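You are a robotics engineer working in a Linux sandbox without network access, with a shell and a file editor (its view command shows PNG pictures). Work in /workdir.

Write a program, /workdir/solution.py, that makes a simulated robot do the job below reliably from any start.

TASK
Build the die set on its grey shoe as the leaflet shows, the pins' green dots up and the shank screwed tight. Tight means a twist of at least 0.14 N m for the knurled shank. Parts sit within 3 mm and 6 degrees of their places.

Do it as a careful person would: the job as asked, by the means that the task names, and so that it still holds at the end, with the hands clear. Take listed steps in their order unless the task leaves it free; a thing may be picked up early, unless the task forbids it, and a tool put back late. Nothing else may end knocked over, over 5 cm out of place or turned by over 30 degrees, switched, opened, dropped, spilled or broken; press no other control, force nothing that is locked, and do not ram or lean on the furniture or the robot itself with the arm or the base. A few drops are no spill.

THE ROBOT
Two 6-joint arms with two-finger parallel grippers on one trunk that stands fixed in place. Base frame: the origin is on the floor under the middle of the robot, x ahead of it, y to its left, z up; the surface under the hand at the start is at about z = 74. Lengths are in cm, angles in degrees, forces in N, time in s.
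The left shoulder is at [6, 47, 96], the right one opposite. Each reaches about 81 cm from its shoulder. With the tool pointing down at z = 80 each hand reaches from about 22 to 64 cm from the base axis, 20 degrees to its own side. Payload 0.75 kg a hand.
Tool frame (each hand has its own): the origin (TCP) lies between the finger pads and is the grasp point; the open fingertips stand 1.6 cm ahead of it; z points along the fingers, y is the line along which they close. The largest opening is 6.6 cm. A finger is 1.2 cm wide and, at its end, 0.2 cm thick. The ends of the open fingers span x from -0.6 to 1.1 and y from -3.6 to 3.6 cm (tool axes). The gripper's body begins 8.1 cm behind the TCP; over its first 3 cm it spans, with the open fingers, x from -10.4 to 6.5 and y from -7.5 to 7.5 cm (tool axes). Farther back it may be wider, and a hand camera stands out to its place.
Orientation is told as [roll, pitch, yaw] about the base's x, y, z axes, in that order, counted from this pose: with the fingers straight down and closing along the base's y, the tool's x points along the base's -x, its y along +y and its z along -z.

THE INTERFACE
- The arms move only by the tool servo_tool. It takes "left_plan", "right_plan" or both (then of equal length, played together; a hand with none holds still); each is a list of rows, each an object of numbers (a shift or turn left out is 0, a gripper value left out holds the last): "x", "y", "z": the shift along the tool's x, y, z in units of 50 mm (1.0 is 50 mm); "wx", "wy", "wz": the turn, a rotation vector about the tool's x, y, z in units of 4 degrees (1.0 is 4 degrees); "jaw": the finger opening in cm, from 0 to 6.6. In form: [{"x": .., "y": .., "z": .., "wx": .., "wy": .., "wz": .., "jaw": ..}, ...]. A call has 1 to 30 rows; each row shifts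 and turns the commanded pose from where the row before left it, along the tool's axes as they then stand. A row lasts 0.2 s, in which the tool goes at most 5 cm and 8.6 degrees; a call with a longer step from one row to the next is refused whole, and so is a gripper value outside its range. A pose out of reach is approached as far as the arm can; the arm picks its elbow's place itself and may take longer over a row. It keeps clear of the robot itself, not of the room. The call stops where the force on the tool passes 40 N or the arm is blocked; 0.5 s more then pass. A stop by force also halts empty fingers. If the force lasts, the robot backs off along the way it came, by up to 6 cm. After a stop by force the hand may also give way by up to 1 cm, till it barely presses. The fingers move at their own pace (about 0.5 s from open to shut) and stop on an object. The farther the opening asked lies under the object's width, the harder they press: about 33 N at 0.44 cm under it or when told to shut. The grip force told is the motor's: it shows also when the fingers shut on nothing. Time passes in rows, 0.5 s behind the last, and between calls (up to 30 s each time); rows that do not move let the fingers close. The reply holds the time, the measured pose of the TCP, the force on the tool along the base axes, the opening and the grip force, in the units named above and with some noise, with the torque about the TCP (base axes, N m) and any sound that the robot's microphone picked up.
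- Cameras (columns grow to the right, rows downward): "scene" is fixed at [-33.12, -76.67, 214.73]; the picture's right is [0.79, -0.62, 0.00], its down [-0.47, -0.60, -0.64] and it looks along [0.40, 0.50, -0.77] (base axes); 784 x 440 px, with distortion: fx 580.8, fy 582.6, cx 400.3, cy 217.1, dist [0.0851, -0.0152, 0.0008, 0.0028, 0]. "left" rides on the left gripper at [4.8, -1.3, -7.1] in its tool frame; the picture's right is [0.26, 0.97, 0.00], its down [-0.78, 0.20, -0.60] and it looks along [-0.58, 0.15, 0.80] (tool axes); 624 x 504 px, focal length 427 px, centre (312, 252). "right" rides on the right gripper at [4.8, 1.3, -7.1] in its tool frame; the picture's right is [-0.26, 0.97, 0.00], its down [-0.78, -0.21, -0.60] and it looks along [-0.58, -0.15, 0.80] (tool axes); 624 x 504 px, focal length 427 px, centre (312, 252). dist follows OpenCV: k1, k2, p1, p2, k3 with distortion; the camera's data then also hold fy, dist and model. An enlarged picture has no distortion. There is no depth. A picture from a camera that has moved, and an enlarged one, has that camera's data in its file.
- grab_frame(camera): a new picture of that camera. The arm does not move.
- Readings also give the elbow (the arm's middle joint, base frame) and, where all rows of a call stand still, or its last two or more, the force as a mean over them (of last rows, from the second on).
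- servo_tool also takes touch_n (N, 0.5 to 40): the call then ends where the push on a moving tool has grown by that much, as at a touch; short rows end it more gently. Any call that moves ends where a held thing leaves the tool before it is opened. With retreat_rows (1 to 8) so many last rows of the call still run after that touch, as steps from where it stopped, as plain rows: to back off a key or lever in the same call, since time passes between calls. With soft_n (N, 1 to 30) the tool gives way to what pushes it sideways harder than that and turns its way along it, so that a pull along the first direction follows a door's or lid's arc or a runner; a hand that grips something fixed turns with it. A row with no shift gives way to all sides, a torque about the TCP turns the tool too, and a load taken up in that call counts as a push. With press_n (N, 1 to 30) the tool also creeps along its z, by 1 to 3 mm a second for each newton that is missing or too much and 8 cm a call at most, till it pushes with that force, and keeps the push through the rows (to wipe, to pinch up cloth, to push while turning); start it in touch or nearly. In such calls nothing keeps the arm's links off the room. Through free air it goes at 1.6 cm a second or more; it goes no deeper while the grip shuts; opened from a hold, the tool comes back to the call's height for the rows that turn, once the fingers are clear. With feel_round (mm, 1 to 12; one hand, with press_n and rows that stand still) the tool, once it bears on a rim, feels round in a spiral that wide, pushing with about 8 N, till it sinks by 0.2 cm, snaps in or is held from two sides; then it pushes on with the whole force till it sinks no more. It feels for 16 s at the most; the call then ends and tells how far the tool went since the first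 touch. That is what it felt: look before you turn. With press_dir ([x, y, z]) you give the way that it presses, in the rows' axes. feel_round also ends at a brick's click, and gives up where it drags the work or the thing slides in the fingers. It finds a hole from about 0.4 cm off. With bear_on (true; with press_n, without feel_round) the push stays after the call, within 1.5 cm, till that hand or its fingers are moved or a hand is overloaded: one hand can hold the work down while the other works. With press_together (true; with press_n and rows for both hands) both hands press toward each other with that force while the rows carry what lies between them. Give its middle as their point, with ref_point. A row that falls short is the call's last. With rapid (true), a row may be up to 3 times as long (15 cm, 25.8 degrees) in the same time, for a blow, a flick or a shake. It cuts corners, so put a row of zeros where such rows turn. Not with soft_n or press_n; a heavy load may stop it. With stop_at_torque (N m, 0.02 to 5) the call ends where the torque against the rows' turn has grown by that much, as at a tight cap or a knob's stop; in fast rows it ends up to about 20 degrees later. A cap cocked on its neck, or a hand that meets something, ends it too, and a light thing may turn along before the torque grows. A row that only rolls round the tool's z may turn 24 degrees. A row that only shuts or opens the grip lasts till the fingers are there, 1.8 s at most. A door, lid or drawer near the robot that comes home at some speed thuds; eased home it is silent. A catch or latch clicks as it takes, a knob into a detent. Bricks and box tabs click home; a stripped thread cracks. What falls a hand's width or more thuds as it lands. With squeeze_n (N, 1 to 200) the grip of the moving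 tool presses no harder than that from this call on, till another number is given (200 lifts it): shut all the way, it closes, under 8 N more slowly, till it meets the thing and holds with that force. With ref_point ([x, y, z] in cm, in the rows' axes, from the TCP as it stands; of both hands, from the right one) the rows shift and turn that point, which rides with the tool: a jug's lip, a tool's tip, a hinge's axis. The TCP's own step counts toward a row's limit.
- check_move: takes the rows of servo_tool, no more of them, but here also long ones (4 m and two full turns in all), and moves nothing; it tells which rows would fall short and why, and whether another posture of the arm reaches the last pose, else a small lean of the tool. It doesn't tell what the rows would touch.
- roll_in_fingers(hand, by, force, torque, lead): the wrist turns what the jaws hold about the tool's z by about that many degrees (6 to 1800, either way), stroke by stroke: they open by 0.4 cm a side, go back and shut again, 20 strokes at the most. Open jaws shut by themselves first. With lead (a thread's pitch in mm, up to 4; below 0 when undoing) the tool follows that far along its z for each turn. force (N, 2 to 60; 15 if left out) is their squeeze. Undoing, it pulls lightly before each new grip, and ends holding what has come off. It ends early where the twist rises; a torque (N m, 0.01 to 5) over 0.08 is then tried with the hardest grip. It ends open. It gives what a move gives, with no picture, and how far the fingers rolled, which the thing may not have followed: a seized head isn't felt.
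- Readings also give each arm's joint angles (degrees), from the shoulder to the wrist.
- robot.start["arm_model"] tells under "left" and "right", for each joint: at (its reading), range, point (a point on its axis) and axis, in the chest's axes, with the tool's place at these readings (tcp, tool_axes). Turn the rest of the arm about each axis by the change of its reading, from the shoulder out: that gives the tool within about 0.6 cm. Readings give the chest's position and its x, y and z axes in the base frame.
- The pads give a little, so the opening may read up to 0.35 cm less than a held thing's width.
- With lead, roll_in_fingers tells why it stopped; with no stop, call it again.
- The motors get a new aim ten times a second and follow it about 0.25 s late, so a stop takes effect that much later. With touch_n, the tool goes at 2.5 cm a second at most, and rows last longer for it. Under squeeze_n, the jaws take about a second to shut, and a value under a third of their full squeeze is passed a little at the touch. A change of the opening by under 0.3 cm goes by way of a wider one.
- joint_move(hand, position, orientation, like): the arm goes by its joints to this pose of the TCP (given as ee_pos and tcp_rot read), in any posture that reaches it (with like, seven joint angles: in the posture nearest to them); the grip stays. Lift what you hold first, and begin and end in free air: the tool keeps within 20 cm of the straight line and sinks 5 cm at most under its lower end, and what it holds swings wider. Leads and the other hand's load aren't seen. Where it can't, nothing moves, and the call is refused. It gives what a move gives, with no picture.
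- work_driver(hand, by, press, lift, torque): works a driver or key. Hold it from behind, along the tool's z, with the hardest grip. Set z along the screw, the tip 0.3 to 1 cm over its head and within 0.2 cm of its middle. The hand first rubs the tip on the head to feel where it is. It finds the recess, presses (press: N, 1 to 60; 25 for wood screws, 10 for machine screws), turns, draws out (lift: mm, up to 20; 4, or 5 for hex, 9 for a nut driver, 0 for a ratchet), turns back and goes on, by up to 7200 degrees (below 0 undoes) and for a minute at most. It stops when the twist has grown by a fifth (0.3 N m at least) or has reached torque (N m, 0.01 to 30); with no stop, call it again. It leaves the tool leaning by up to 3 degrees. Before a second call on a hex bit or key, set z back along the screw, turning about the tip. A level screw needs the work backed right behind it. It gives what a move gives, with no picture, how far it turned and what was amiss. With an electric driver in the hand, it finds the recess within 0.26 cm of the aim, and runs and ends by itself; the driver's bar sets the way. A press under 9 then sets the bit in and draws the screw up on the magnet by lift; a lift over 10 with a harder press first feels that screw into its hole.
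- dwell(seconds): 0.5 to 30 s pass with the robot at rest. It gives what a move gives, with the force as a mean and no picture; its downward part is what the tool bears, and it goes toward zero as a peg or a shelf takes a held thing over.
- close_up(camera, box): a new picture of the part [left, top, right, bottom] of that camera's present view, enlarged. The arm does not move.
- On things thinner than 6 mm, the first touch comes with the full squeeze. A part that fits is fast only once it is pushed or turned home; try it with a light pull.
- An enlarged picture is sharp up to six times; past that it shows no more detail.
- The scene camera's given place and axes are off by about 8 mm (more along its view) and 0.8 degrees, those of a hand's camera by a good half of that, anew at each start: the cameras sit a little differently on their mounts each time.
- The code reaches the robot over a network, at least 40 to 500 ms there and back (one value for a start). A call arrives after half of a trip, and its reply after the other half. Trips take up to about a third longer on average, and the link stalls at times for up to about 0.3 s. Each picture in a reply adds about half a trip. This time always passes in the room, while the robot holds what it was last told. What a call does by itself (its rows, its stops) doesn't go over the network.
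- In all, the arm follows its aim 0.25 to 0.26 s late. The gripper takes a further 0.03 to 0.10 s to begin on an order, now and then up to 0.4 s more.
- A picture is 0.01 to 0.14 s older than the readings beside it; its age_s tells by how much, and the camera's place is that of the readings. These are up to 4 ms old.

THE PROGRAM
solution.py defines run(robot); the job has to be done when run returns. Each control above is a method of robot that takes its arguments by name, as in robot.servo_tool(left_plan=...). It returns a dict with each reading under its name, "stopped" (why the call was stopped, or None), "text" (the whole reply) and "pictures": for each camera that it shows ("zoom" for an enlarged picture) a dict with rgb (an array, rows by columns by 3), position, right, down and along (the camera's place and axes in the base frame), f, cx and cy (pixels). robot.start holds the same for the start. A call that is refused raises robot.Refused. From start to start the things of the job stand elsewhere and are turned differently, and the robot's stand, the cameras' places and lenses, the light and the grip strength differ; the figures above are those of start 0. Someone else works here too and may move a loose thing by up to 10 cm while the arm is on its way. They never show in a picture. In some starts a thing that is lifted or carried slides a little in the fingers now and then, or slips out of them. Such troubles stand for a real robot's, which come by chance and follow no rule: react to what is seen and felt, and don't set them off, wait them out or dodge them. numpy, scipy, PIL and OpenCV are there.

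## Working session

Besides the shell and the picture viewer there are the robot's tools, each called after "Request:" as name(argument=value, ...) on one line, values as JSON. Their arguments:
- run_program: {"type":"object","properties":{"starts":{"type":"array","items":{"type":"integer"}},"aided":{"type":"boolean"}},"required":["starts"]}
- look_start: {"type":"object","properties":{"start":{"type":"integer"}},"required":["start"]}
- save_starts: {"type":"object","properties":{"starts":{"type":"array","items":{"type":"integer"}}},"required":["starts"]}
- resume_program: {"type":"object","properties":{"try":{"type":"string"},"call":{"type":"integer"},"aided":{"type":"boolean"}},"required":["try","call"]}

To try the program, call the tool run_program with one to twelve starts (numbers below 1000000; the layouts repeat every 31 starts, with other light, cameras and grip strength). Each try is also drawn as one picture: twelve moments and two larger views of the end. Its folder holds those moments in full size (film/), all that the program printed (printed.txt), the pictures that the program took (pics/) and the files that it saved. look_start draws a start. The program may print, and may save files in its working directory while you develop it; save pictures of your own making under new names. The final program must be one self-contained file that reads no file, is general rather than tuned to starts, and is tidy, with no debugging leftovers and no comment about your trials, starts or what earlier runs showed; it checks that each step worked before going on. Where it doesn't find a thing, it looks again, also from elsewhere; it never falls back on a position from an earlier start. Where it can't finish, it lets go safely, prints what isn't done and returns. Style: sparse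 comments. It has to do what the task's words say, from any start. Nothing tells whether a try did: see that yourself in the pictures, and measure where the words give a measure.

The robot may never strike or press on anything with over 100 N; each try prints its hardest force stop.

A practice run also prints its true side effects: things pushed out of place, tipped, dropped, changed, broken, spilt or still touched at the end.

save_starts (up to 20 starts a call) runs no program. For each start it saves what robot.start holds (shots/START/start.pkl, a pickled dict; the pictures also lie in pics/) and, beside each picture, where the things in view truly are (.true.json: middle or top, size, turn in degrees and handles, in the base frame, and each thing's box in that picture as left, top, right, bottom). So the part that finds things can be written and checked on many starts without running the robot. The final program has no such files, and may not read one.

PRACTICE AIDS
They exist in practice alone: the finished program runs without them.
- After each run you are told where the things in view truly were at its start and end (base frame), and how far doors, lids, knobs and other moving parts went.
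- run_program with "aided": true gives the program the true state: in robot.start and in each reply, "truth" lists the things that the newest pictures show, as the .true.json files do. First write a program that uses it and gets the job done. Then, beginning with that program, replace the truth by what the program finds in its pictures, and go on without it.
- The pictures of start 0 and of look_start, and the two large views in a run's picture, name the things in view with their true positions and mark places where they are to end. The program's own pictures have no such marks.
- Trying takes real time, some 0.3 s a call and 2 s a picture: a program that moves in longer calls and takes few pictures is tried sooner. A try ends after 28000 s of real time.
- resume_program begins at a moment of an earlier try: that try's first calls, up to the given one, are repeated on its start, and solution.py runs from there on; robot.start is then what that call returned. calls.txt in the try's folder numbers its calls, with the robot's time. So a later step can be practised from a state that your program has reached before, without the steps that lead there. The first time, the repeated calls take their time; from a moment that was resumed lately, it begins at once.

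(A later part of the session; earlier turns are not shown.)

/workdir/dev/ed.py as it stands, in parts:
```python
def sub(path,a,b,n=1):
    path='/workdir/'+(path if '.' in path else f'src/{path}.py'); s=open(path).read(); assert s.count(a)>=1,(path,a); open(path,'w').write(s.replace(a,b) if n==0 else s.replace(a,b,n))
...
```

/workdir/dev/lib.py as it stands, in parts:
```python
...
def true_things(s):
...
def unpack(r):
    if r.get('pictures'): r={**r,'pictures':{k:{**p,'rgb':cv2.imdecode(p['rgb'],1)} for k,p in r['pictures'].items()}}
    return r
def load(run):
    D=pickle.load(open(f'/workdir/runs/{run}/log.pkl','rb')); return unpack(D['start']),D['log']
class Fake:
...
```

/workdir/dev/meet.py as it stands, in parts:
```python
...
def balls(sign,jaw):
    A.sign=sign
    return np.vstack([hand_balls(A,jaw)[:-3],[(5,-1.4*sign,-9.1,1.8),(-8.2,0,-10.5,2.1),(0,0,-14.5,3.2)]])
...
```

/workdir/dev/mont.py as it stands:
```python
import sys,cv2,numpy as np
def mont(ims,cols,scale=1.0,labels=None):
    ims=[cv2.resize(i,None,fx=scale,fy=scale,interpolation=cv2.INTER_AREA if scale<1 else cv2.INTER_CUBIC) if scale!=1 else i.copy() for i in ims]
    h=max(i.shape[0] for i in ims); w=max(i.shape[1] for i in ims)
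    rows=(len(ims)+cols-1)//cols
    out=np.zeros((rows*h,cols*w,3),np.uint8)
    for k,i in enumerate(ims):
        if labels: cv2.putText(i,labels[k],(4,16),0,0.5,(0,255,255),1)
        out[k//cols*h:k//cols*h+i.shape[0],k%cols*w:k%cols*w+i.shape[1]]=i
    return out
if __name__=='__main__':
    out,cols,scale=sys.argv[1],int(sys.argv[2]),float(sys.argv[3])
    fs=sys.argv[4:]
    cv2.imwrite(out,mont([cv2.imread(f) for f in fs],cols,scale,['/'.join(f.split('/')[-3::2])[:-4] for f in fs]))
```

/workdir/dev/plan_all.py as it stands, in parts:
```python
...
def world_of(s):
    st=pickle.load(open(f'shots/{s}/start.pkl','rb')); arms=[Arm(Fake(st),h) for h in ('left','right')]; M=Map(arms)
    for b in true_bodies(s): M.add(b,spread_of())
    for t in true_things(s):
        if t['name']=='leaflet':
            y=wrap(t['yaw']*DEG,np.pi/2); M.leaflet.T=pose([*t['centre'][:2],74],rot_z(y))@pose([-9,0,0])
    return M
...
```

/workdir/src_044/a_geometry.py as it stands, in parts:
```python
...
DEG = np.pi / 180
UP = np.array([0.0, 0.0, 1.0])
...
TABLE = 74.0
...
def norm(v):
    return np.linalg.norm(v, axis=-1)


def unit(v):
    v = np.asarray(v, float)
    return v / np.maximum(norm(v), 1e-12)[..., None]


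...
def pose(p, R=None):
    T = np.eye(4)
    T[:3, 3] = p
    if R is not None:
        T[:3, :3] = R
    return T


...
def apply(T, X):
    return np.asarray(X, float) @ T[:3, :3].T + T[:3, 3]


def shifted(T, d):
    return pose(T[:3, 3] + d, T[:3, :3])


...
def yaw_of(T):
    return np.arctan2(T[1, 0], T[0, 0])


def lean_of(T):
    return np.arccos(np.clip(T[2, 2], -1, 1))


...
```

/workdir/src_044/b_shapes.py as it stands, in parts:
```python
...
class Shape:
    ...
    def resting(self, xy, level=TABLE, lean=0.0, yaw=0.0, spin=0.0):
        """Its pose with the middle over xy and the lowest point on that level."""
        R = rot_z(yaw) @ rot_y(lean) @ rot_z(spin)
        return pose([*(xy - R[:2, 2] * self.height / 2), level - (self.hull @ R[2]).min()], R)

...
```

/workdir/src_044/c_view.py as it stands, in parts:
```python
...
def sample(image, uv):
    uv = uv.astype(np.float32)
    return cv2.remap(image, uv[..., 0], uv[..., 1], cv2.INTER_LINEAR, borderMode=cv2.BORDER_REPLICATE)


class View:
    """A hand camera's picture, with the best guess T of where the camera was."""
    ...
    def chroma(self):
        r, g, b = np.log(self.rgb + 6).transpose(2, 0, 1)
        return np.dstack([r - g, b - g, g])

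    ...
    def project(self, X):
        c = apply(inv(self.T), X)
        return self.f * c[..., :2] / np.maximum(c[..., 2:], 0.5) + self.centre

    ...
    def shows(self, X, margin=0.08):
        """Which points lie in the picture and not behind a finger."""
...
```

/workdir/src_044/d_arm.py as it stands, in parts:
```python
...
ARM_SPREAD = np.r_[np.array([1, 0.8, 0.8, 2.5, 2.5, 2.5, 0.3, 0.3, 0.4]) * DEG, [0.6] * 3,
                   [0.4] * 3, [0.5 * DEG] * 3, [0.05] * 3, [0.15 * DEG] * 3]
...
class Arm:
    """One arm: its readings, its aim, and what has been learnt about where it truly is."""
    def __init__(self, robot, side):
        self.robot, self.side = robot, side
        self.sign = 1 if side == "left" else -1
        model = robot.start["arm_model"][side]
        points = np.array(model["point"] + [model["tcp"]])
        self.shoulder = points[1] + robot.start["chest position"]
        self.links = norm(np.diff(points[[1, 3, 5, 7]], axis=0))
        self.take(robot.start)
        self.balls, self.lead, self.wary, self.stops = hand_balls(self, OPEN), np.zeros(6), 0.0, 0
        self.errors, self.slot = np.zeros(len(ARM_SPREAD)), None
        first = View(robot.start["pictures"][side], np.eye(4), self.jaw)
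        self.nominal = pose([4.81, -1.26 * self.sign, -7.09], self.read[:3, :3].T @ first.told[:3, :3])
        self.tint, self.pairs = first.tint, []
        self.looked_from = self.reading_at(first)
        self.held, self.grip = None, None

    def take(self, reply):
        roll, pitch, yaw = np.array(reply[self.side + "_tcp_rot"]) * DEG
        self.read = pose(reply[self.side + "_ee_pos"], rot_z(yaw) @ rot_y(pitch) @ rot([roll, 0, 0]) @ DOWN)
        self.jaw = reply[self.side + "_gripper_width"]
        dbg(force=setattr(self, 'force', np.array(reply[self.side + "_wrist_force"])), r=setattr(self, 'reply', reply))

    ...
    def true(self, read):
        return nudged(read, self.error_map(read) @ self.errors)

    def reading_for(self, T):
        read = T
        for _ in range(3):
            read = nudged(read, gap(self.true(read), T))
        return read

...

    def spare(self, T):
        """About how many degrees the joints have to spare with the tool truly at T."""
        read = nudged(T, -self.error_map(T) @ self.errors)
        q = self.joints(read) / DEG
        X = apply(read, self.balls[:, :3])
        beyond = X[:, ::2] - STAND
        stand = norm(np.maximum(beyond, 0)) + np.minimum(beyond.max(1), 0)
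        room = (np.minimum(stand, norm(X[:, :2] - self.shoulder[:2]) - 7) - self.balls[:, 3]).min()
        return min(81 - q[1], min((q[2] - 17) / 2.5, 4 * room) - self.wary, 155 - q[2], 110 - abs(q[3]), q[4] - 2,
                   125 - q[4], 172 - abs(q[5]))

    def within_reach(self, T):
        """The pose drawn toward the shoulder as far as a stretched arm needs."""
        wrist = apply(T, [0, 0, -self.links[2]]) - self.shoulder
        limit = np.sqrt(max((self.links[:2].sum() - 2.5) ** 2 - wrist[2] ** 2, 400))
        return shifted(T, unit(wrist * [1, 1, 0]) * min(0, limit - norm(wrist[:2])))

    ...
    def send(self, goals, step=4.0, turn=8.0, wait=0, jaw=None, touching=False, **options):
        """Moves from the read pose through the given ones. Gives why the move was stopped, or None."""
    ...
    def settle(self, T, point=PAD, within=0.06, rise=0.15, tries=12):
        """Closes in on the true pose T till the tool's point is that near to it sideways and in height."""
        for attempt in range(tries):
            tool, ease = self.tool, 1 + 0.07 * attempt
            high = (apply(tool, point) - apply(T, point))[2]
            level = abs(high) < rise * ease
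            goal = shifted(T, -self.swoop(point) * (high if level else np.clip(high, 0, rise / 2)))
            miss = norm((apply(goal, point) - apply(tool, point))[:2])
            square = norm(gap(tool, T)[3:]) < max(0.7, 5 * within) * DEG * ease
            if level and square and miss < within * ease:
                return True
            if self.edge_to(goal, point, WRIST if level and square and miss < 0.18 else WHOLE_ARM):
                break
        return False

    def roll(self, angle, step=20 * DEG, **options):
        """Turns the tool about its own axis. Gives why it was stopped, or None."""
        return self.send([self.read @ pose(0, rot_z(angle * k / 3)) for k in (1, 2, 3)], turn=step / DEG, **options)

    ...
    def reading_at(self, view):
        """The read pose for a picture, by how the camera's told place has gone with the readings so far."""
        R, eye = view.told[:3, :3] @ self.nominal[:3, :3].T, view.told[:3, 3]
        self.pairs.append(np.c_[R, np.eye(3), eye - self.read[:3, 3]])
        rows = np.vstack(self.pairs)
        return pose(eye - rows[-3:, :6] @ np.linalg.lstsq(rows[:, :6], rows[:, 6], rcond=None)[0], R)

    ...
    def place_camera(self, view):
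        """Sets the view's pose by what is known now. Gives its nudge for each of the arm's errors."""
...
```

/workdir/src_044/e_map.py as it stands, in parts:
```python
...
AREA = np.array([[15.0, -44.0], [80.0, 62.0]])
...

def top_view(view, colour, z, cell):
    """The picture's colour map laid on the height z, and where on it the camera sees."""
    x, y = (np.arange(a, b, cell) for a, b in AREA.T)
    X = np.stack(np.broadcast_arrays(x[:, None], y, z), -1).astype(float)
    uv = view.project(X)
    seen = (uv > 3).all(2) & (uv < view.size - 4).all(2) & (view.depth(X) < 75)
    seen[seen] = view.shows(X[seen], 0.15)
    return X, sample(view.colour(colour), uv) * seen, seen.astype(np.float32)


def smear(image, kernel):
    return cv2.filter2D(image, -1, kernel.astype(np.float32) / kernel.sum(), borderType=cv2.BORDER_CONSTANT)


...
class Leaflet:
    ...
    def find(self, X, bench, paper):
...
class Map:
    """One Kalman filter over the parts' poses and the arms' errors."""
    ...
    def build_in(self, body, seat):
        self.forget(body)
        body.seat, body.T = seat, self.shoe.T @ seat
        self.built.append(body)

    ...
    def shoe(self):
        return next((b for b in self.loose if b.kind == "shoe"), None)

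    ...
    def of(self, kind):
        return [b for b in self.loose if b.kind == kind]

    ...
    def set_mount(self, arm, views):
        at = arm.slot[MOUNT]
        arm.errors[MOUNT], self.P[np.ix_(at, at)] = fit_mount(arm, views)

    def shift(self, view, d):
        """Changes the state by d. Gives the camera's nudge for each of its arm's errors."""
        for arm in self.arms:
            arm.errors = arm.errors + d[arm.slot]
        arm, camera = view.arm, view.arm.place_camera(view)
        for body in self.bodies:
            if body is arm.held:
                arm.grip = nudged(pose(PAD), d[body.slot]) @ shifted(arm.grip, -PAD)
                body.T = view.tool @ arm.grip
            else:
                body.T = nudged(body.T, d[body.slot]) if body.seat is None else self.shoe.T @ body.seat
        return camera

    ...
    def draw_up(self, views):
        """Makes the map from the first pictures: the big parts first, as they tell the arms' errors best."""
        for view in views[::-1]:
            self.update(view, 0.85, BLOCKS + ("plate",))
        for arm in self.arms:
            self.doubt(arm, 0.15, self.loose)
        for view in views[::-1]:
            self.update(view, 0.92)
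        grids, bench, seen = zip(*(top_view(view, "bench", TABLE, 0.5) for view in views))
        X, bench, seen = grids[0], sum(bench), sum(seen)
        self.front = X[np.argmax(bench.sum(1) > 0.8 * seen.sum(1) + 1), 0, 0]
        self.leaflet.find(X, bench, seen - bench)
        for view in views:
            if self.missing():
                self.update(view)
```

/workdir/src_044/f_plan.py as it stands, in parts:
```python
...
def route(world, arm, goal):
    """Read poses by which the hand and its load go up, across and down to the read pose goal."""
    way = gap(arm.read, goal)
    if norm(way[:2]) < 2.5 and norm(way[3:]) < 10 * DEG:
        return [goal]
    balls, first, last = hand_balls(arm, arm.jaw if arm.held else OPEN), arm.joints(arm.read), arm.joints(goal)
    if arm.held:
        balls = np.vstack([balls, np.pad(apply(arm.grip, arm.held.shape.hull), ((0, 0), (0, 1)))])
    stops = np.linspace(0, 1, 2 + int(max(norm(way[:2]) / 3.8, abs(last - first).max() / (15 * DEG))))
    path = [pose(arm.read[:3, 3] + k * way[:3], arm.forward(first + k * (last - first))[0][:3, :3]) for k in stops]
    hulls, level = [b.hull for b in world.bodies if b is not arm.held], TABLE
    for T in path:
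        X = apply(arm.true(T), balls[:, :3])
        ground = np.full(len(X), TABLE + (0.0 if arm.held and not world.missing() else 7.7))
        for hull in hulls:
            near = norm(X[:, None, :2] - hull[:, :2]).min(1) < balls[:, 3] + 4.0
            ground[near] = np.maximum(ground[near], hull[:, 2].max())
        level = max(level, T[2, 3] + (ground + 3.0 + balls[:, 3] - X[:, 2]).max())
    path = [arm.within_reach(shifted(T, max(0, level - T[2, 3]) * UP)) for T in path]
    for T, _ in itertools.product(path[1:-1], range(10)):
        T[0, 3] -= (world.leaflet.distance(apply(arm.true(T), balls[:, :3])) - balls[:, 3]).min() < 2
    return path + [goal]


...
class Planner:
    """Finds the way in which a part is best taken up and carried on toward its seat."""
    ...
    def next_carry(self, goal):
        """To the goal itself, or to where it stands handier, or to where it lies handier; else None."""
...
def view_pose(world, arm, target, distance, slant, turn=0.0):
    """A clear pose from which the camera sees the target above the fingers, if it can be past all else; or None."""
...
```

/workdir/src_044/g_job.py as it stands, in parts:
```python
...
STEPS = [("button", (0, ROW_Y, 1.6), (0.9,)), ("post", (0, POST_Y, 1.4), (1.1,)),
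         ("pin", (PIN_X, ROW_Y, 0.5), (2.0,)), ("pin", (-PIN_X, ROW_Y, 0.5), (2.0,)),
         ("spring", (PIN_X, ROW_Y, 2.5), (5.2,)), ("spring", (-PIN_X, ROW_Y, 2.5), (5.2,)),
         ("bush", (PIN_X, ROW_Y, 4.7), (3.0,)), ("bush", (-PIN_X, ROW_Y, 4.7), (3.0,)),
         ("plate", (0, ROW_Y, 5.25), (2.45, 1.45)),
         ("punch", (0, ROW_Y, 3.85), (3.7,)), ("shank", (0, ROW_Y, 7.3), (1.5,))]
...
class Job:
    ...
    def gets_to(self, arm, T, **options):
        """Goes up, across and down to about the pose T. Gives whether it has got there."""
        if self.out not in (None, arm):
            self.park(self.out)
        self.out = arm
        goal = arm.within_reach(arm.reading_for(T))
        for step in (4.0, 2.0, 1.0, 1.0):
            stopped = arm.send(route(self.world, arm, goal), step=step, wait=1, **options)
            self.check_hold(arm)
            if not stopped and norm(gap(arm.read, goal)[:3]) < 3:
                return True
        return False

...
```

View /workdir/v/a.png

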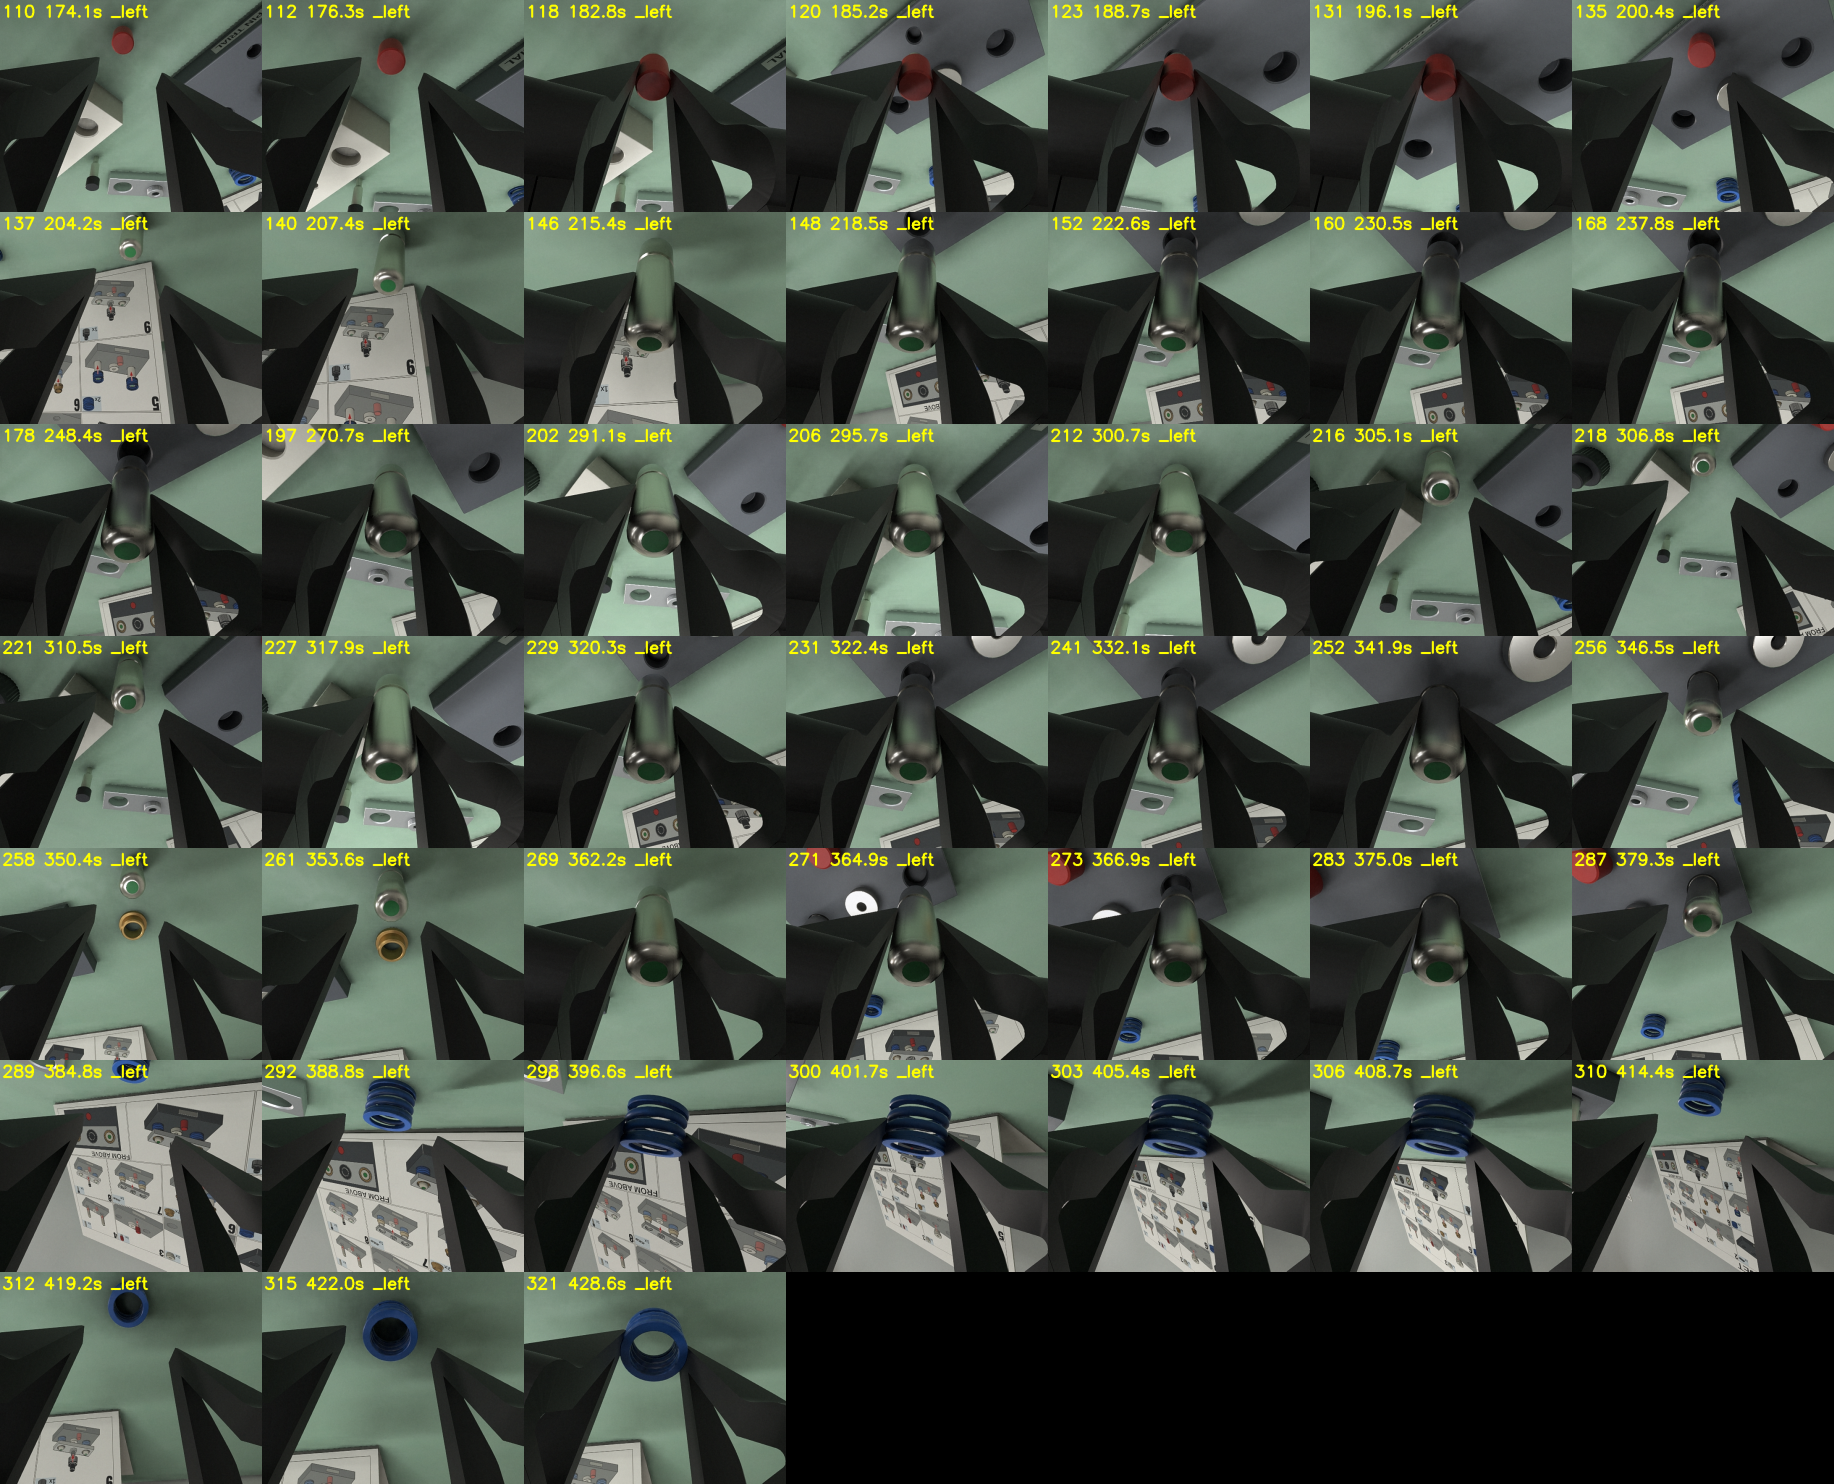

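```bash
cd /workdir && cat dev/sv.py dev/plan_all.py dev/ed.py; sed -n 255,275p src/e_map.py; grep -n '"bench"' src/*.py | head; cat dev/x_drop.py; cat dev/x_resume.py
```

```text
"""sv.py runs: replay the survey and the first pictures after it"""
from lib import *
import lib
def survey(run,more=0):
    st,L=load(run); arms=[Arm(Fake(st),h) for h in ('left','right')]; M=Map(arms); views=[]; note=[]; lib.dbg=lambda *a:note.append(a)
    pics=[(i,k['camera']) for i,(n,k,r) in enumerate(L) if n=='grab_frame' and k['camera']!='scene']
    def pic(i,c):
        arm=arms[c=='right']; j=max(j for j in range(i) if c+'_gripper_width' in L[j][2]); arm.take(L[j][2])
        v=View(unpack(L[i][2])['pictures'][c],arm.mount,arm.jaw,arm.tint); v.arm=arm; arm.tint=v.tint; return v
    for arm in arms:
        own=[pic(i,c) for i,c in pics[:10] if c==arm.side]
        M.set_mount(arm,[own[1],own.pop(2)]); views+=own
    M.draw_up(views); B=true_bodies(int(run.split('start')[1]))
    out=f"{run} missing {M.missing()} false {[(b.kind,b.xy.round()) for b in M.loose if not any(t.kind==b.kind and norm(t.middle-b.middle)<2.8 for t in B)]} strained {len(note)}"
    for arm in arms:
        out+=' |'
        for i,c in [p for p in pics[10:] if p[1]==arm.side][:more]:
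            v=pic(i,c); arm.place_camera(v); T=v.tool; n=len(note); f=M.update(v,enough=1)
            out+=f" {norm(gap(T,v.tool)[:3]):.1f}"+'!'*(len(note)-n)
    return M,views,out
if __name__=='__main__':
  for run in sys.argv[1:]:
    M,views,out=survey(os.path.basename(run),6); print(out,flush=True)
    if len(sys.argv)==2:
        M,views,_=survey(os.path.basename(run)); cv2.imwrite('v/a.png',mont([draw(v,M.bodies) for v in views],4,.36))
from lib import *
def world_of(s):
    st=pickle.load(open(f'shots/{s}/start.pkl','rb')); arms=[Arm(Fake(st),h) for h in ('left','right')]; M=Map(arms)
    for b in true_bodies(s): M.add(b,spread_of())
    for t in true_things(s):
        if t['name']=='leaflet':
            y=wrap(t['yaw']*DEG,np.pi/2); M.leaflet.T=pose([*t['centre'][:2],74],rot_z(y))@pose([-9,0,0])
    return M
def chain(M,b,goal):
    o=[]
    for _ in range(4):
        c=Planner(M,b).next_carry(goal)
        if not c: return o+['FAIL']
        o.append(f"{c.arm.side[0].upper()}{np.arctan2(-c.hold.grip[0,2],-c.hold.grip[2,2])/DEG+.01:.0f}"+'m'*c.hold.makeshift+('_' if lean_of(c.goal)>1 else '')); b.T=c.goal
        if c.goal is goal: return o
    return o+['LOOP']
if __name__=='__main__':
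  for s in range(int(sys.argv[1]),31,2):
    M=world_of(s); out=[]; t0=time.time()
    for kind,seat,_ in STEPS:
        c=M.of(kind)
        if not c: out.append('?'); continue
        b=max(c,key=lambda b:norm(b.middle-M.arms[0].shoulder)); o=chain(M,b,M.shoe.T@pose(seat))
        out.append(kind[:2]+':'+'>'.join(o)); M.build_in(b,pose(seat))
    print(f'{s:2d}',' '.join(o for o in out if o[3:] not in ('L0','L4','L8')),round(time.time()-t0))
def sub(path,a,b,n=1):
    path='/workdir/'+(path if '.' in path else f'src/{path}.py'); s=open(path).read(); assert s.count(a)>=1,(path,a); open(path,'w').write(s.replace(a,b) if n==0 else s.replace(a,b,n))
def between(path,a,b,new):
    path='/workdir/'+(path if '.' in path else f'src/{path}.py'); s=open(path).read(); i=s.index(a); j=s.index(b,i) if b else len(s); open(path,'w').write(s[:i]+new+s[j:])
        x, y, z = apply(inv(self.T), X).T
        before = z * np.cos(self.SLOPE) - x * np.sin(self.SLOPE)
        return np.max([before, abs(y) - self.HALF - 2, z - self.HEIGHT], axis=0)


class Map:
    """One Kalman filter over the parts' poses and the arms' errors."""

    def __init__(self, arms):
        self.arms, self.loose, self.built, self.leaflet = arms, [], [], Leaflet()
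        self.lost, self.front = {}, AREA[0, 0]
        self.P = np.zeros((0, 0))
        for arm in arms:
            self.enter(arm, ARM_SPREAD)

    def enter(self, item, spread):
        """Gives the item its slot, with nothing known beyond the spread."""
        if item.slot is None:
            item.slot = np.arange(len(spread)) + len(self.P)
            self.P = np.pad(self.P, (0, len(spread)))
        self.P[item.slot], self.P[:, item.slot] = 0, 0
src/c_view.py:73:                "bench": ramp(np.hypot(a, b), 0.2, 0.12) * ramp(light, -1.3, -0.9),
src/e_map.py:41:    bench = sample(view.colour("bench"), view.project(X)) * seen
src/e_map.py:81:    score = blurred(edges, 4) * np.sqrt(blurred(colour, 4)) * ramp(blurred(rest.colour("bench"), 8), -0.15, 0.25)
src/e_map.py:554:        grids, bench, seen = zip(*(top_view(view, "bench", TABLE, 0.5) for view in views))
_call=Arm.call; _D={'rng':None,'n':collections.Counter()}
P_DROP=dict(button=.3,post=.4,pin=.3,spring=.15,bush=.2,plate=.25,punch=.35,shank=.5)
def _c(arm,name,**k):
    rng=_D['rng']=_D['rng'] or np.random.default_rng(int(abs(arm.robot.start['left_ee_pos'][0])*1000+abs(arm.robot.start['pictures']['left']['position'][1])*977))
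    rows=k.get(arm.side+'_plan',[])
    if arm.held and len(rows)>=9 and sum(abs(r.get('x',0))+abs(r.get('y',0)) for r in rows)>2 and not _D['n'][arm.held.kind] and rng.random()<P_DROP[arm.held.kind]:
        _D['n'][arm.held.kind]+=1; j=int(rng.integers(1,len(rows)-2)); rows=[dict(r) for r in rows[:j+2]]+[{'x':0.}]*2+[{'jaw':0.}]*4
        rows[j]['jaw']=min(6.6,arm.jaw+.6); dbg('DROP',arm.held.kind,j)
        r=_call(arm,name,**{arm.side+'_plan':rows[:30]}); r['stopped']='drop'; return r
    return _call(arm,name,**k)
Arm.call=_c
def _init(job,robot):
    class U(pickle.Unpickler):
        def persistent_load(s,p): return {'robot':lambda:robot,'none':lambda:None,'shape':lambda:SHAPES[p[1]],'class':lambda:globals()[p[1]]}[p[0]]()
    run,call=open('/workdir/dev/resume.txt').read().split()
    job.__dict__.update(U(open(f'/workdir/runs/{run}/ck/{call}.pkl','rb')).load()); LOG.extend([('skip',{},{})]*int(call))
Job.__init__=_init; Job.survey=lambda job:None
Arm.stops=0
```

```bash
cd /workdir && (python3 dev/plan_all.py 0 > /tmp/pa0_old & python3 dev/plan_all.py 1 > /tmp/pa1_old; wait) && cd dev && python3 - <<'E'
from ed import *
sub('e_map','''def top_view(view, colour, z, cell):''','''def top_view(view, colour, z, cell, area=AREA):''')
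sub('e_map','''for a, b in AREA.T)
    X = np.stack''','''for a, b in area.T)
    X = np.stack''')
sub('e_map','''def smear(image, kernel):''','''def left_end(views):
    """How far to the left the bench is seen to reach."""
    area = np.array([[28.0, 45.0], [70.0, 90.0]])
    grids, bench, seen = zip(*(top_view(view, "bench", TABLE, 0.5, area) for view in views))
    return grids[0][0, sum(bench).sum(0) > 0.5 * sum(seen).sum(0) + 3, 1].max(initial=area[0, 1])


def smear(image, kernel):''')
E
cd ..; cat > dev/t_wall.py <<'E'
from lib import *
ims=[]
for r in sorted(glob.glob('runs/03[89]*/log.pkl')+glob.glob('runs/04[36]*/log.pkl')):
    run=r.split('/')[1]; st,L=load(run); arm=Arm(Fake(st),'left'); M=Map([arm,Arm(Fake(st),'right')])
    pics=[i for i,(n,k,r) in enumerate(L) if n=='grab_frame' and k['camera']=='left'][:5]
    def pic(i):
        j=max(j for j in range(i) if 'left_gripper_width' in L[j][2]); arm.take(L[j][2])
        v=View(unpack(L[i][2])['pictures']['left'],arm.mount,arm.jaw,arm.tint); v.arm=arm; v.read=arm.reading_at(v); arm.tint=v.tint; return v
    own=[pic(i) for i in pics]; M.set_mount(arm,[own[1],own.pop(2)])
    for v in own: arm.place_camera(v)
    sh=[t for t in true_things(int(run.split('start')[1])) if t['name']=='die shoe'][0]['centre'][1]
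    area=np.array([[28.,45],[70,90]]); g,b,s=zip(*(top_view(v,'bench',TABLE,.5,area) for v in own))
    print(run,sh,'end',left_end(own)-sh,'seen',g[0][0,sum(s).sum(0)>6,1].max()-sh,end=' | ')
    ims.append(np.clip(own[0].rgb,0,255).astype(np.uint8)[...,::-1].copy())
cv2.imwrite('v/a.png',mont(ims[:12],6,.4))
E
python3 dev/t_wall.py
```

```text
038_start310 10.5 end 61.0 seen 63.5 | 038_start320 15.5 end 54.0 seen 55.0 | 038_start321 15.5 end 53.5 seen 60.5 | 038_start322 15.5 end 55.0 seen 60.5 | 038_start323 10.5 end 54.5 seen 62.0 | 038_start324 10.5 end 50.5 seen 63.5 | 038_start325 15.5 end 53.0 seen 58.0 | 038_start326 15.5 end 53.0 seen 59.0 | 038_start327 10.5 end 55.5 seen 62.5 | 038_start328 15.5 end 53.5 seen 58.0 | 038_start329 10.5 end 56.5 seen 64.0 | 038_start330 15.5 end 52.5 seen 59.5 | 039_start331 10.5 end 54.0 seen 62.0 | 039_start332 10.5 end 59.5 seen 64.5 | 039_start333 10.5 end 62.0 seen 65.5 | 039_start334 15.5 end 56.0 seen 58.0 | 039_start335 15.5 end 53.5 seen 59.0 | 039_start336 10.5 end 62.0 seen 66.0 | 039_start337 10.5 end 60.5 seen 62.0 | 039_start338 10.5 end 50.5 seen 62.5 | 039_start339 15.5 end 58.5 seen 59.5 | 039_start340 15.5 end 52.5 seen 58.5 | 043_start341 10.5 end 61.5 seen 62.5 | 043_start342 10.5 end 54.0 seen 62.0 | 043_start343 10.5 end 56.0 seen 64.0 | 043_start344 10.5 end 62.5 seen 65.0 | 043_start345 10.5 end 61.5 seen 65.0 | 043_start346 15.5 end 59.0 seen 59.0 | 043_start347 10.5 end 54.0 seen 63.0 | 043_start348 10.5 end 51.0 seen 63.5 | 043_start349 10.5 end 54.0 seen 64.0 | 043_start350 10.5 end 56.5 seen 63.0 | 043_start351 15.5 end 54.5 seen 59.5 | 043_start352 15.5 end 57.5 seen 59.5 | 046_start620 10.5 end 55.0 seen 61.5 | 046_start621 10.5 end 53.5 seen 63.5 | 046_start634 10.5 end 58.5 seen 64.5 | 
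```

View /workdir/v/a.png

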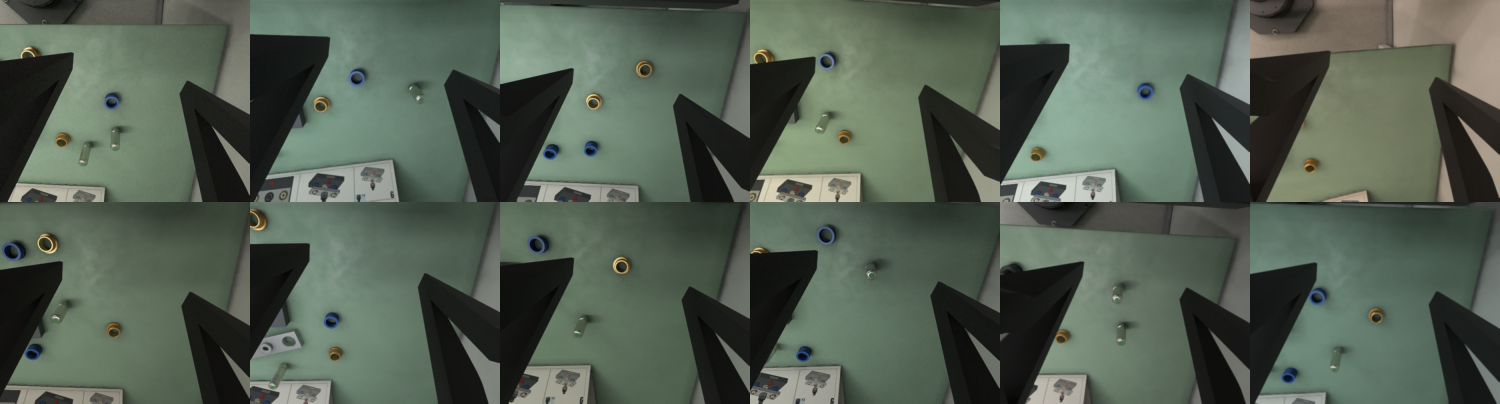

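```bash
cd /workdir && nproc; sed -n 28,82p src/c_view.py; cat > dev/t_wall.py <<'E'
from lib import *
import lib, multiprocessing as mp
lib.dbg=lambda *a,**k:None
def one(r):
    run=r.split('/')[1]; st,L=load(run); arms=[Arm(Fake(st),h) for h in ('left','right')]; M=Map(arms); views=[]
    for arm in arms:
        c=arm.side; pics=[i for i,(n,k,r) in enumerate(L) if n=='grab_frame' and k['camera']==c][:5]
        def pic(i):
            j=max(j for j in range(i) if c+'_gripper_width' in L[j][2]); arm.take(L[j][2])
            v=View(unpack(L[i][2])['pictures'][c],arm.mount,arm.jaw,arm.tint); v.arm=arm; v.read=arm.reading_at(v); arm.tint=v.tint; v.i=i; return v
        own=[pic(i) for i in pics]; M.set_mount(arm,[own[1],own.pop(2)]); views+=own
    M.draw_up(views)
    for v in views: v.arm.place_camera(v)
    return run,[(unpack(L[v.i][2])['pictures']['left'],v.mount,v.jaw,v.tint,v.T) for v in views[:2]]
cv2.setNumThreads(1)
with mp.Pool(2) as p: pickle.dump(p.map(one,sorted(glob.glob('runs/03[89]*/log.pkl')+glob.glob('runs/04[36]*/log.pkl'))),open('dev/wallviews.pkl','wb'))
E
time timeout 570 python3 dev/t_wall.py
```

```text
2
        self.size = np.array(self.rgb.shape[1::-1])
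        u, _, v = np.linalg.svd(np.array([picture["right"], picture["down"], picture["along"]], float).T)
        self.told = pose(picture["position"], u @ v)
        self.T, self.mount, self.jaw, self.arm, self.read = self.told, mount, jaw, None, None
        hue = np.log(self.rgb + 8)
        self.tones = {False: np.log(self.rgb + 25), True: 2.5 * hue - 2.4 * hue.mean(2, keepdims=True)}
        self.tint = self.bench_tint(tint)
        self.colours, self.grains, self.heed = {}, {}, np.ones(self.rgb.shape[:2], np.float32)

    @property
    def eye(self):
        return self.T[:3, 3]

    @property
    def tool(self):
        return self.T @ inv(self.mount)

    def chroma(self):
        r, g, b = np.log(self.rgb + 6).transpose(2, 0, 1)
        return np.dstack([r - g, b - g, g])

    def bench_tint(self, earlier):
        """The bench's chroma and brightness, against which all colours are judged."""
        c = self.chroma()[::4, ::4].reshape(-1, 3)
        green = (c[:, 0] + c[:, 1] < -0.24) & (c[:, 0] + c[:, 1] > -0.8) & (c[:, 2] > 3.9)
        green &= abs(c[:, 0] - c[:, 1]) < 0.6
        if green.mean() < 0.04 and earlier is not None:
            return earlier
        return np.median(c[green] if green.any() else c, axis=0)

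    def colour(self, name):
        """How much each pixel looks like the named finish, from 0 to 1."""
        if not self.colours:
            a, b, light = (self.chroma() - self.tint).astype(np.float32).transpose(2, 0, 1)
            grey = ramp(a + b, 0.16, 0.3) * ramp(abs(a - b), 0.55, 0.35) * ramp(a + b, 1.1, 0.85)
            self.colours = {
                "blue": ramp(b - a, 0.45, 0.75) * ramp(b, 0.25, 0.45),
                "red": ramp(a, 0.6, 0.85) * ramp(b, -0.2, 0.0),
                "brass": ramp(a - b, 0.25, 0.5) * ramp(a, 0.12, 0.25) * ramp(b, 0.1, -0.05),
                "green": ramp(-a, 0.08, 0.25) * ramp(b, 0.15, 0.03),
                "black": ramp(light, -0.25, -0.55) * ramp(abs(a - b), 0.55, 0.35) * ramp(a + b, 0.05, 0.2),
                "slate": grey * ramp(light, 0.3, 0.0) * ramp(light, -1.9, -1.5) * ramp(b - a, -0.08, 0.0),
                "white": grey * ramp(light, -0.3, 0.0),
                "steel": grey * ramp(light, -1.0, -0.6),
                "sheen": ramp(a + b, 0.05, 0.16) * ramp(abs(a - b), 0.5, 0.3) * ramp(light, -1.0, -0.6),
                "bench": ramp(np.hypot(a, b), 0.2, 0.12) * ramp(light, -1.3, -0.9),
            }
        return self.colours[name]

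    def project(self, X):
        c = apply(inv(self.T), X)
        return self.f * c[..., :2] / np.maximum(c[..., 2:], 0.5) + self.centre

    def depth(self, X):
        return (X - self.eye) @ self.T[:3, 2]
real	4m55.377s
user	9m32.777s
sys	0m2.781s
```

```bash
cd /workdir && cp src_044/e_map.py src/e_map.py && cd dev && python3 - <<'E'
from ed import *
sub('e_map','''def smear(image, kernel):''','''def left_end(views):
    """How far to the left the bench reaches: where its green ends most sharply, or else as far as it is seen."""
    y = np.arange(50, 90, 0.25)
    X = np.stack(np.broadcast_arrays(np.arange(30, 72.0)[:, None], y, TABLE), -1)
    steps, count = np.zeros(len(y) - 6), np.zeros(len(y) - 6)
    for view in views:
        uv = view.project(X)
        grey = sample((view.chroma() - view.tint)[..., :2].sum(2).astype(np.float32), uv)
        seen = (uv > 3).all(2) & (uv < view.size - 4).all(2)
        seen[seen] = view.shows(X[seen], 0.15)
        seen = seen[:, 6:] & seen[:, :-6]
        steps, count = steps + (seen * (grey[:, 6:] - grey[:, :-6]).clip(-0.2, 0.2)).sum(0), count + seen.sum(0)
    steps /= count + 8
    return y[3 + steps.argmax()] if steps.max() > 0.04 else y[6:][count > 8].max(initial=y[0])


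def smear(image, kernel):''')
E
cd ..; cat > dev/t_wall2.py <<'E'
from lib import *
o=[]
for run,V in pickle.load(open('dev/wallviews.pkl','rb')):
    views=[]
    for p,m,j,t,T in V: v=View(p,m,j,t); v.T=T; views.append(v)
    sh=[t for t in true_things(int(run.split('start')[1])) if t['name']=='die shoe'][0]['centre'][1]
    o.append(float(left_end(views)-sh))
print(o)
E
python3 dev/t_wall2.py; grep -n "def update" -A22 src/e_map.py | head -40
```

```text
[53.75, 52.75, 52.25, 53.25, 52.75, 52.75, 52.5, 52.75, 52.75, 52.5, 54.0, 52.5, 53.5, 53.0, 52.25, 52.75, 52.75, 54.0, 52.75, 53.25, 53.0, 53.0, 53.75, 52.25, 53.5, 54.75, 52.75, 51.25, 52.5, 54.25, 53.0, 52.75, 52.75, 52.5, 53.75, 53.25, 52.75]
527:    def update(self, view, enough=0.75, wanted=tuple(COUNTS)):
528-        """Takes in a picture. Gives the bodies that it shows."""
529-        arm = view.arm
530-        moved = gap(arm.looked_from, view.read)
531-        keep, at = np.exp(-0.05 - norm(moved[:3]) / 12 - norm(moved[3:])), arm.slot[REST]
532-        arm.looked_from = view.read
533-        arm.errors[REST] *= keep
534-        self.P[at] *= keep
535-        self.P[:, at] *= keep
536-        self.P[at, at] += (1 - keep ** 2) * ARM_SPREAD[REST] ** 2
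537-        for body in self.loose:
538-            self.loosen(body, SLIDE if body is arm.held else spread_of(0.015, yaw=0.05 if body.shape.box else 0))
539-        total, found, absent = self.match(view)
540-        new = self.discover(view, enough, wanted)
541-        if new:
542-            self.shift(view, -np.pad(total, (0, len(self.P) - len(total))))
543-            total, found, absent = self.match(view)
544-        fitting = self.refine(view, total, found)
545-        for doubt in (0.1, 0.3):
546-            easy = new + [b for b in fitting if b.fit > 0.55]
547-            strained = [b for b in found + absent if b.kind in BLOCKS and b not in easy]
548-            if strained:
549-                dbg(' strained', doubt, [(b.kind, round(b.score, 2), round(b.fit, 2)) for b in strained])
```

```bash
cd /workdir/dev && python3 - <<'E'
from ed import *
sub('e_map','''        self.leaflet.find(X, bench, seen - bench)
''','''        self.leaflet.find(X, bench, seen - bench)
        self.arms[0].wall = left_end(views[:2])
''')
sub('d_arm','''        self.errors, self.slot = np.zeros(len(ARM_SPREAD)), None
''','''        self.wall, self.barred = np.inf, []
        self.errors, self.slot = np.zeros(len(ARM_SPREAD)), None
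''')
sub('d_arm','''    def spare(self, T):''','''    def wrist(self, T):
        return apply(T, [0, 0, -self.links[2]])

    def off_wall(self, T):
        return self.wall - (apply(T, self.balls[:, :3])[:, 1] + self.balls[:, 3]).max()

    def spare(self, T):''')
sub('d_arm','''        return min(81 - q[1],''','''        room = min(room, self.off_wall(T), *(norm(self.wrist(read) - p) - 6 for p in self.barred))
        return min(81 - q[1],''')
sub('d_arm','''        wrist = apply(T, [0, 0, -self.links[2]]) - self.shoulder''','''        wrist = self.wrist(T) - self.shoulder''')
sub('f_plan','''.min() < 2
    return path + [goal]''','''.min() < 2
        T[1, 3] -= arm.off_wall(arm.true(T)) < 0
    return path + [goal]''')
sub('g_job','''                return True
        return False

    def travel''','''                return True
            if stopped and "blocked" in stopped:
                arm.barred.append(arm.wrist(goal))
                arm.send([shifted(arm.read, 3 * unit(start + UP - arm.wrist(arm.read)))], step=1.0)
                break
        return False

    def travel''')
sub('g_job','''        goal = arm.within_reach(arm.reading_for(T))
''','''        start, goal = arm.wrist(arm.read), arm.within_reach(arm.reading_for(T))
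''')
sub('g_job','''        for arm in self.arms:
            arm.wary = 0.0
''','''        for arm in self.arms:
            arm.wary, arm.barred = 0.0, []
''')
sub('dev/plan_all.py','''    return M
''','''    arms[0].wall=M.shoe.xy[1]+52
    return M
''')
sub('dev/x_resume.py','Arm.stops=0','Arm.stops=0; Arm.wall=np.inf; Arm.barred=[]')
E
cd ..
(python3 dev/plan_all.py 0 > /tmp/pa0_new & python3 dev/plan_all.py 1 > /tmp/pa1_new; wait); for i in 0 1; do diff <(sed 's/ [0-9]*$//' /tmp/pa${i}_old) <(sed 's/ [0-9]*$//' /tmp/pa${i}_new); done; grep -c . /tmp/pa0_new; grep -E "FAIL|LOOP" /tmp/pa?_new
cat > dev/plan_wall.py <<'E'
from plan_all import *
def chain(M,b,goal):
    o=[]
    for _ in range(6):
        for slack in (0,1):
            c=Planner(M,b,slack).next_carry(goal)
            if c: break
        else: return o+['FAIL']
        o.append(f"{c.arm.side[0].upper()}{np.arctan2(-c.hold.grip[0,2],-c.hold.grip[2,2])/DEG+.01:.0f}"+'m'*c.hold.makeshift+'s'*slack+(f'_{lean_of(c.goal)/DEG:.0f}' if lean_of(c.goal)>.01 else '')); b.T=c.goal
        if c.goal is goal: return o
        b.T=b.shape.resting(b.xy,yaw=yaw_of(b.T)) if lean_of(b.T)<1 else b.shape.resting(b.xy,TABLE,b.shape.lying[0]*DEG,np.arctan2(b.T[1,2],b.T[0,2]))
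    return o+['LOOP']
if sys.argv[1]=='0':
    M=world_of(0); a=M.arms[0]
    print('views',[[view_pose(M,a,np.r_[x,y,TABLE],30,sl,t) is not None for x in (26,42,58)] for y in (48,53) for sl,t in ((12,0),(30,-40))])
    for y in (43,50,56): print('examine',y,[view_pose(M,a,np.r_[45,y,TABLE+1],20,25,t) is not None for t in (35,-35,0,70,-70,15,-15)])
cases=[(2,90,(48.2,43.2),y) for y in (90,270,0,180)]+[(2,90,(45,52),y) for y in (90,270,20,135)]+[(4,90,(45,50),90),(6,103.5,(45,50),90),(6,103.5,(45,50),270),(6,0,(45,54),0),(4,0,(45,57),0),(2,0,(35,57),0)]
for k,lean,xy,yaw in cases[int(sys.argv[1])::2]:
    M=world_of(0); t0=time.time()
    for kind,seat,_ in STEPS[:k]: M.build_in(M.of(kind)[0],pose(seat))
    kind,seat,_=STEPS[k]; b=max(M.of(kind),key=lambda b:b.xy[1]); goal=M.shoe.T@pose(seat); b.T=b.shape.resting(np.array(xy),TABLE,lean*DEG,yaw*DEG)
    print(kind,lean,xy,yaw,'>'.join(chain(M,b,goal)),round(time.time()-t0),flush=True)
E
(timeout 400 python3 dev/plan_wall.py 0 > /tmp/w0 & timeout 400 python3 dev/plan_wall.py 1 > /tmp/w1; wait); cat /tmp/w0 /tmp/w1
```

```text
16
views [[True, True, True], [True, True, True], [True, True, True], [True, True, True]]
examine 43 [True, True, True, True, True, True, True]
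examine 50 [True, True, True, True, True, True, True]
examine 56 [True, True, True, True, True, True, False]
pin 90 (48.2, 43.2) 90 L88_90>L52>L4 4
pin 90 (48.2, 43.2) 0 L52>L4 1
pin 90 (45, 52) 90 L108_90>L52>L4 4
pin 90 (45, 52) 20 L52>L4 1
spring 90 (45, 50) 90 L96_90>L48>L4 4
bush 103.5 (45, 50) 270 L-56_14>L4 2
spring 0 (45, 57) 0 L-16>L4 2
pin 90 (48.2, 43.2) 270 L-48>L4 3
pin 90 (48.2, 43.2) 180 L-88_90>L52>L4 9
pin 90 (45, 52) 270 L-40>L4 3
pin 90 (45, 52) 135 L100_90>L52>L4 7
bush 103.5 (45, 50) 90 L112_104>L64_14>L4 4
bush 0 (45, 54) 0 L4 0
pin 0 (35, 57) 0 L-16>L4 2
```

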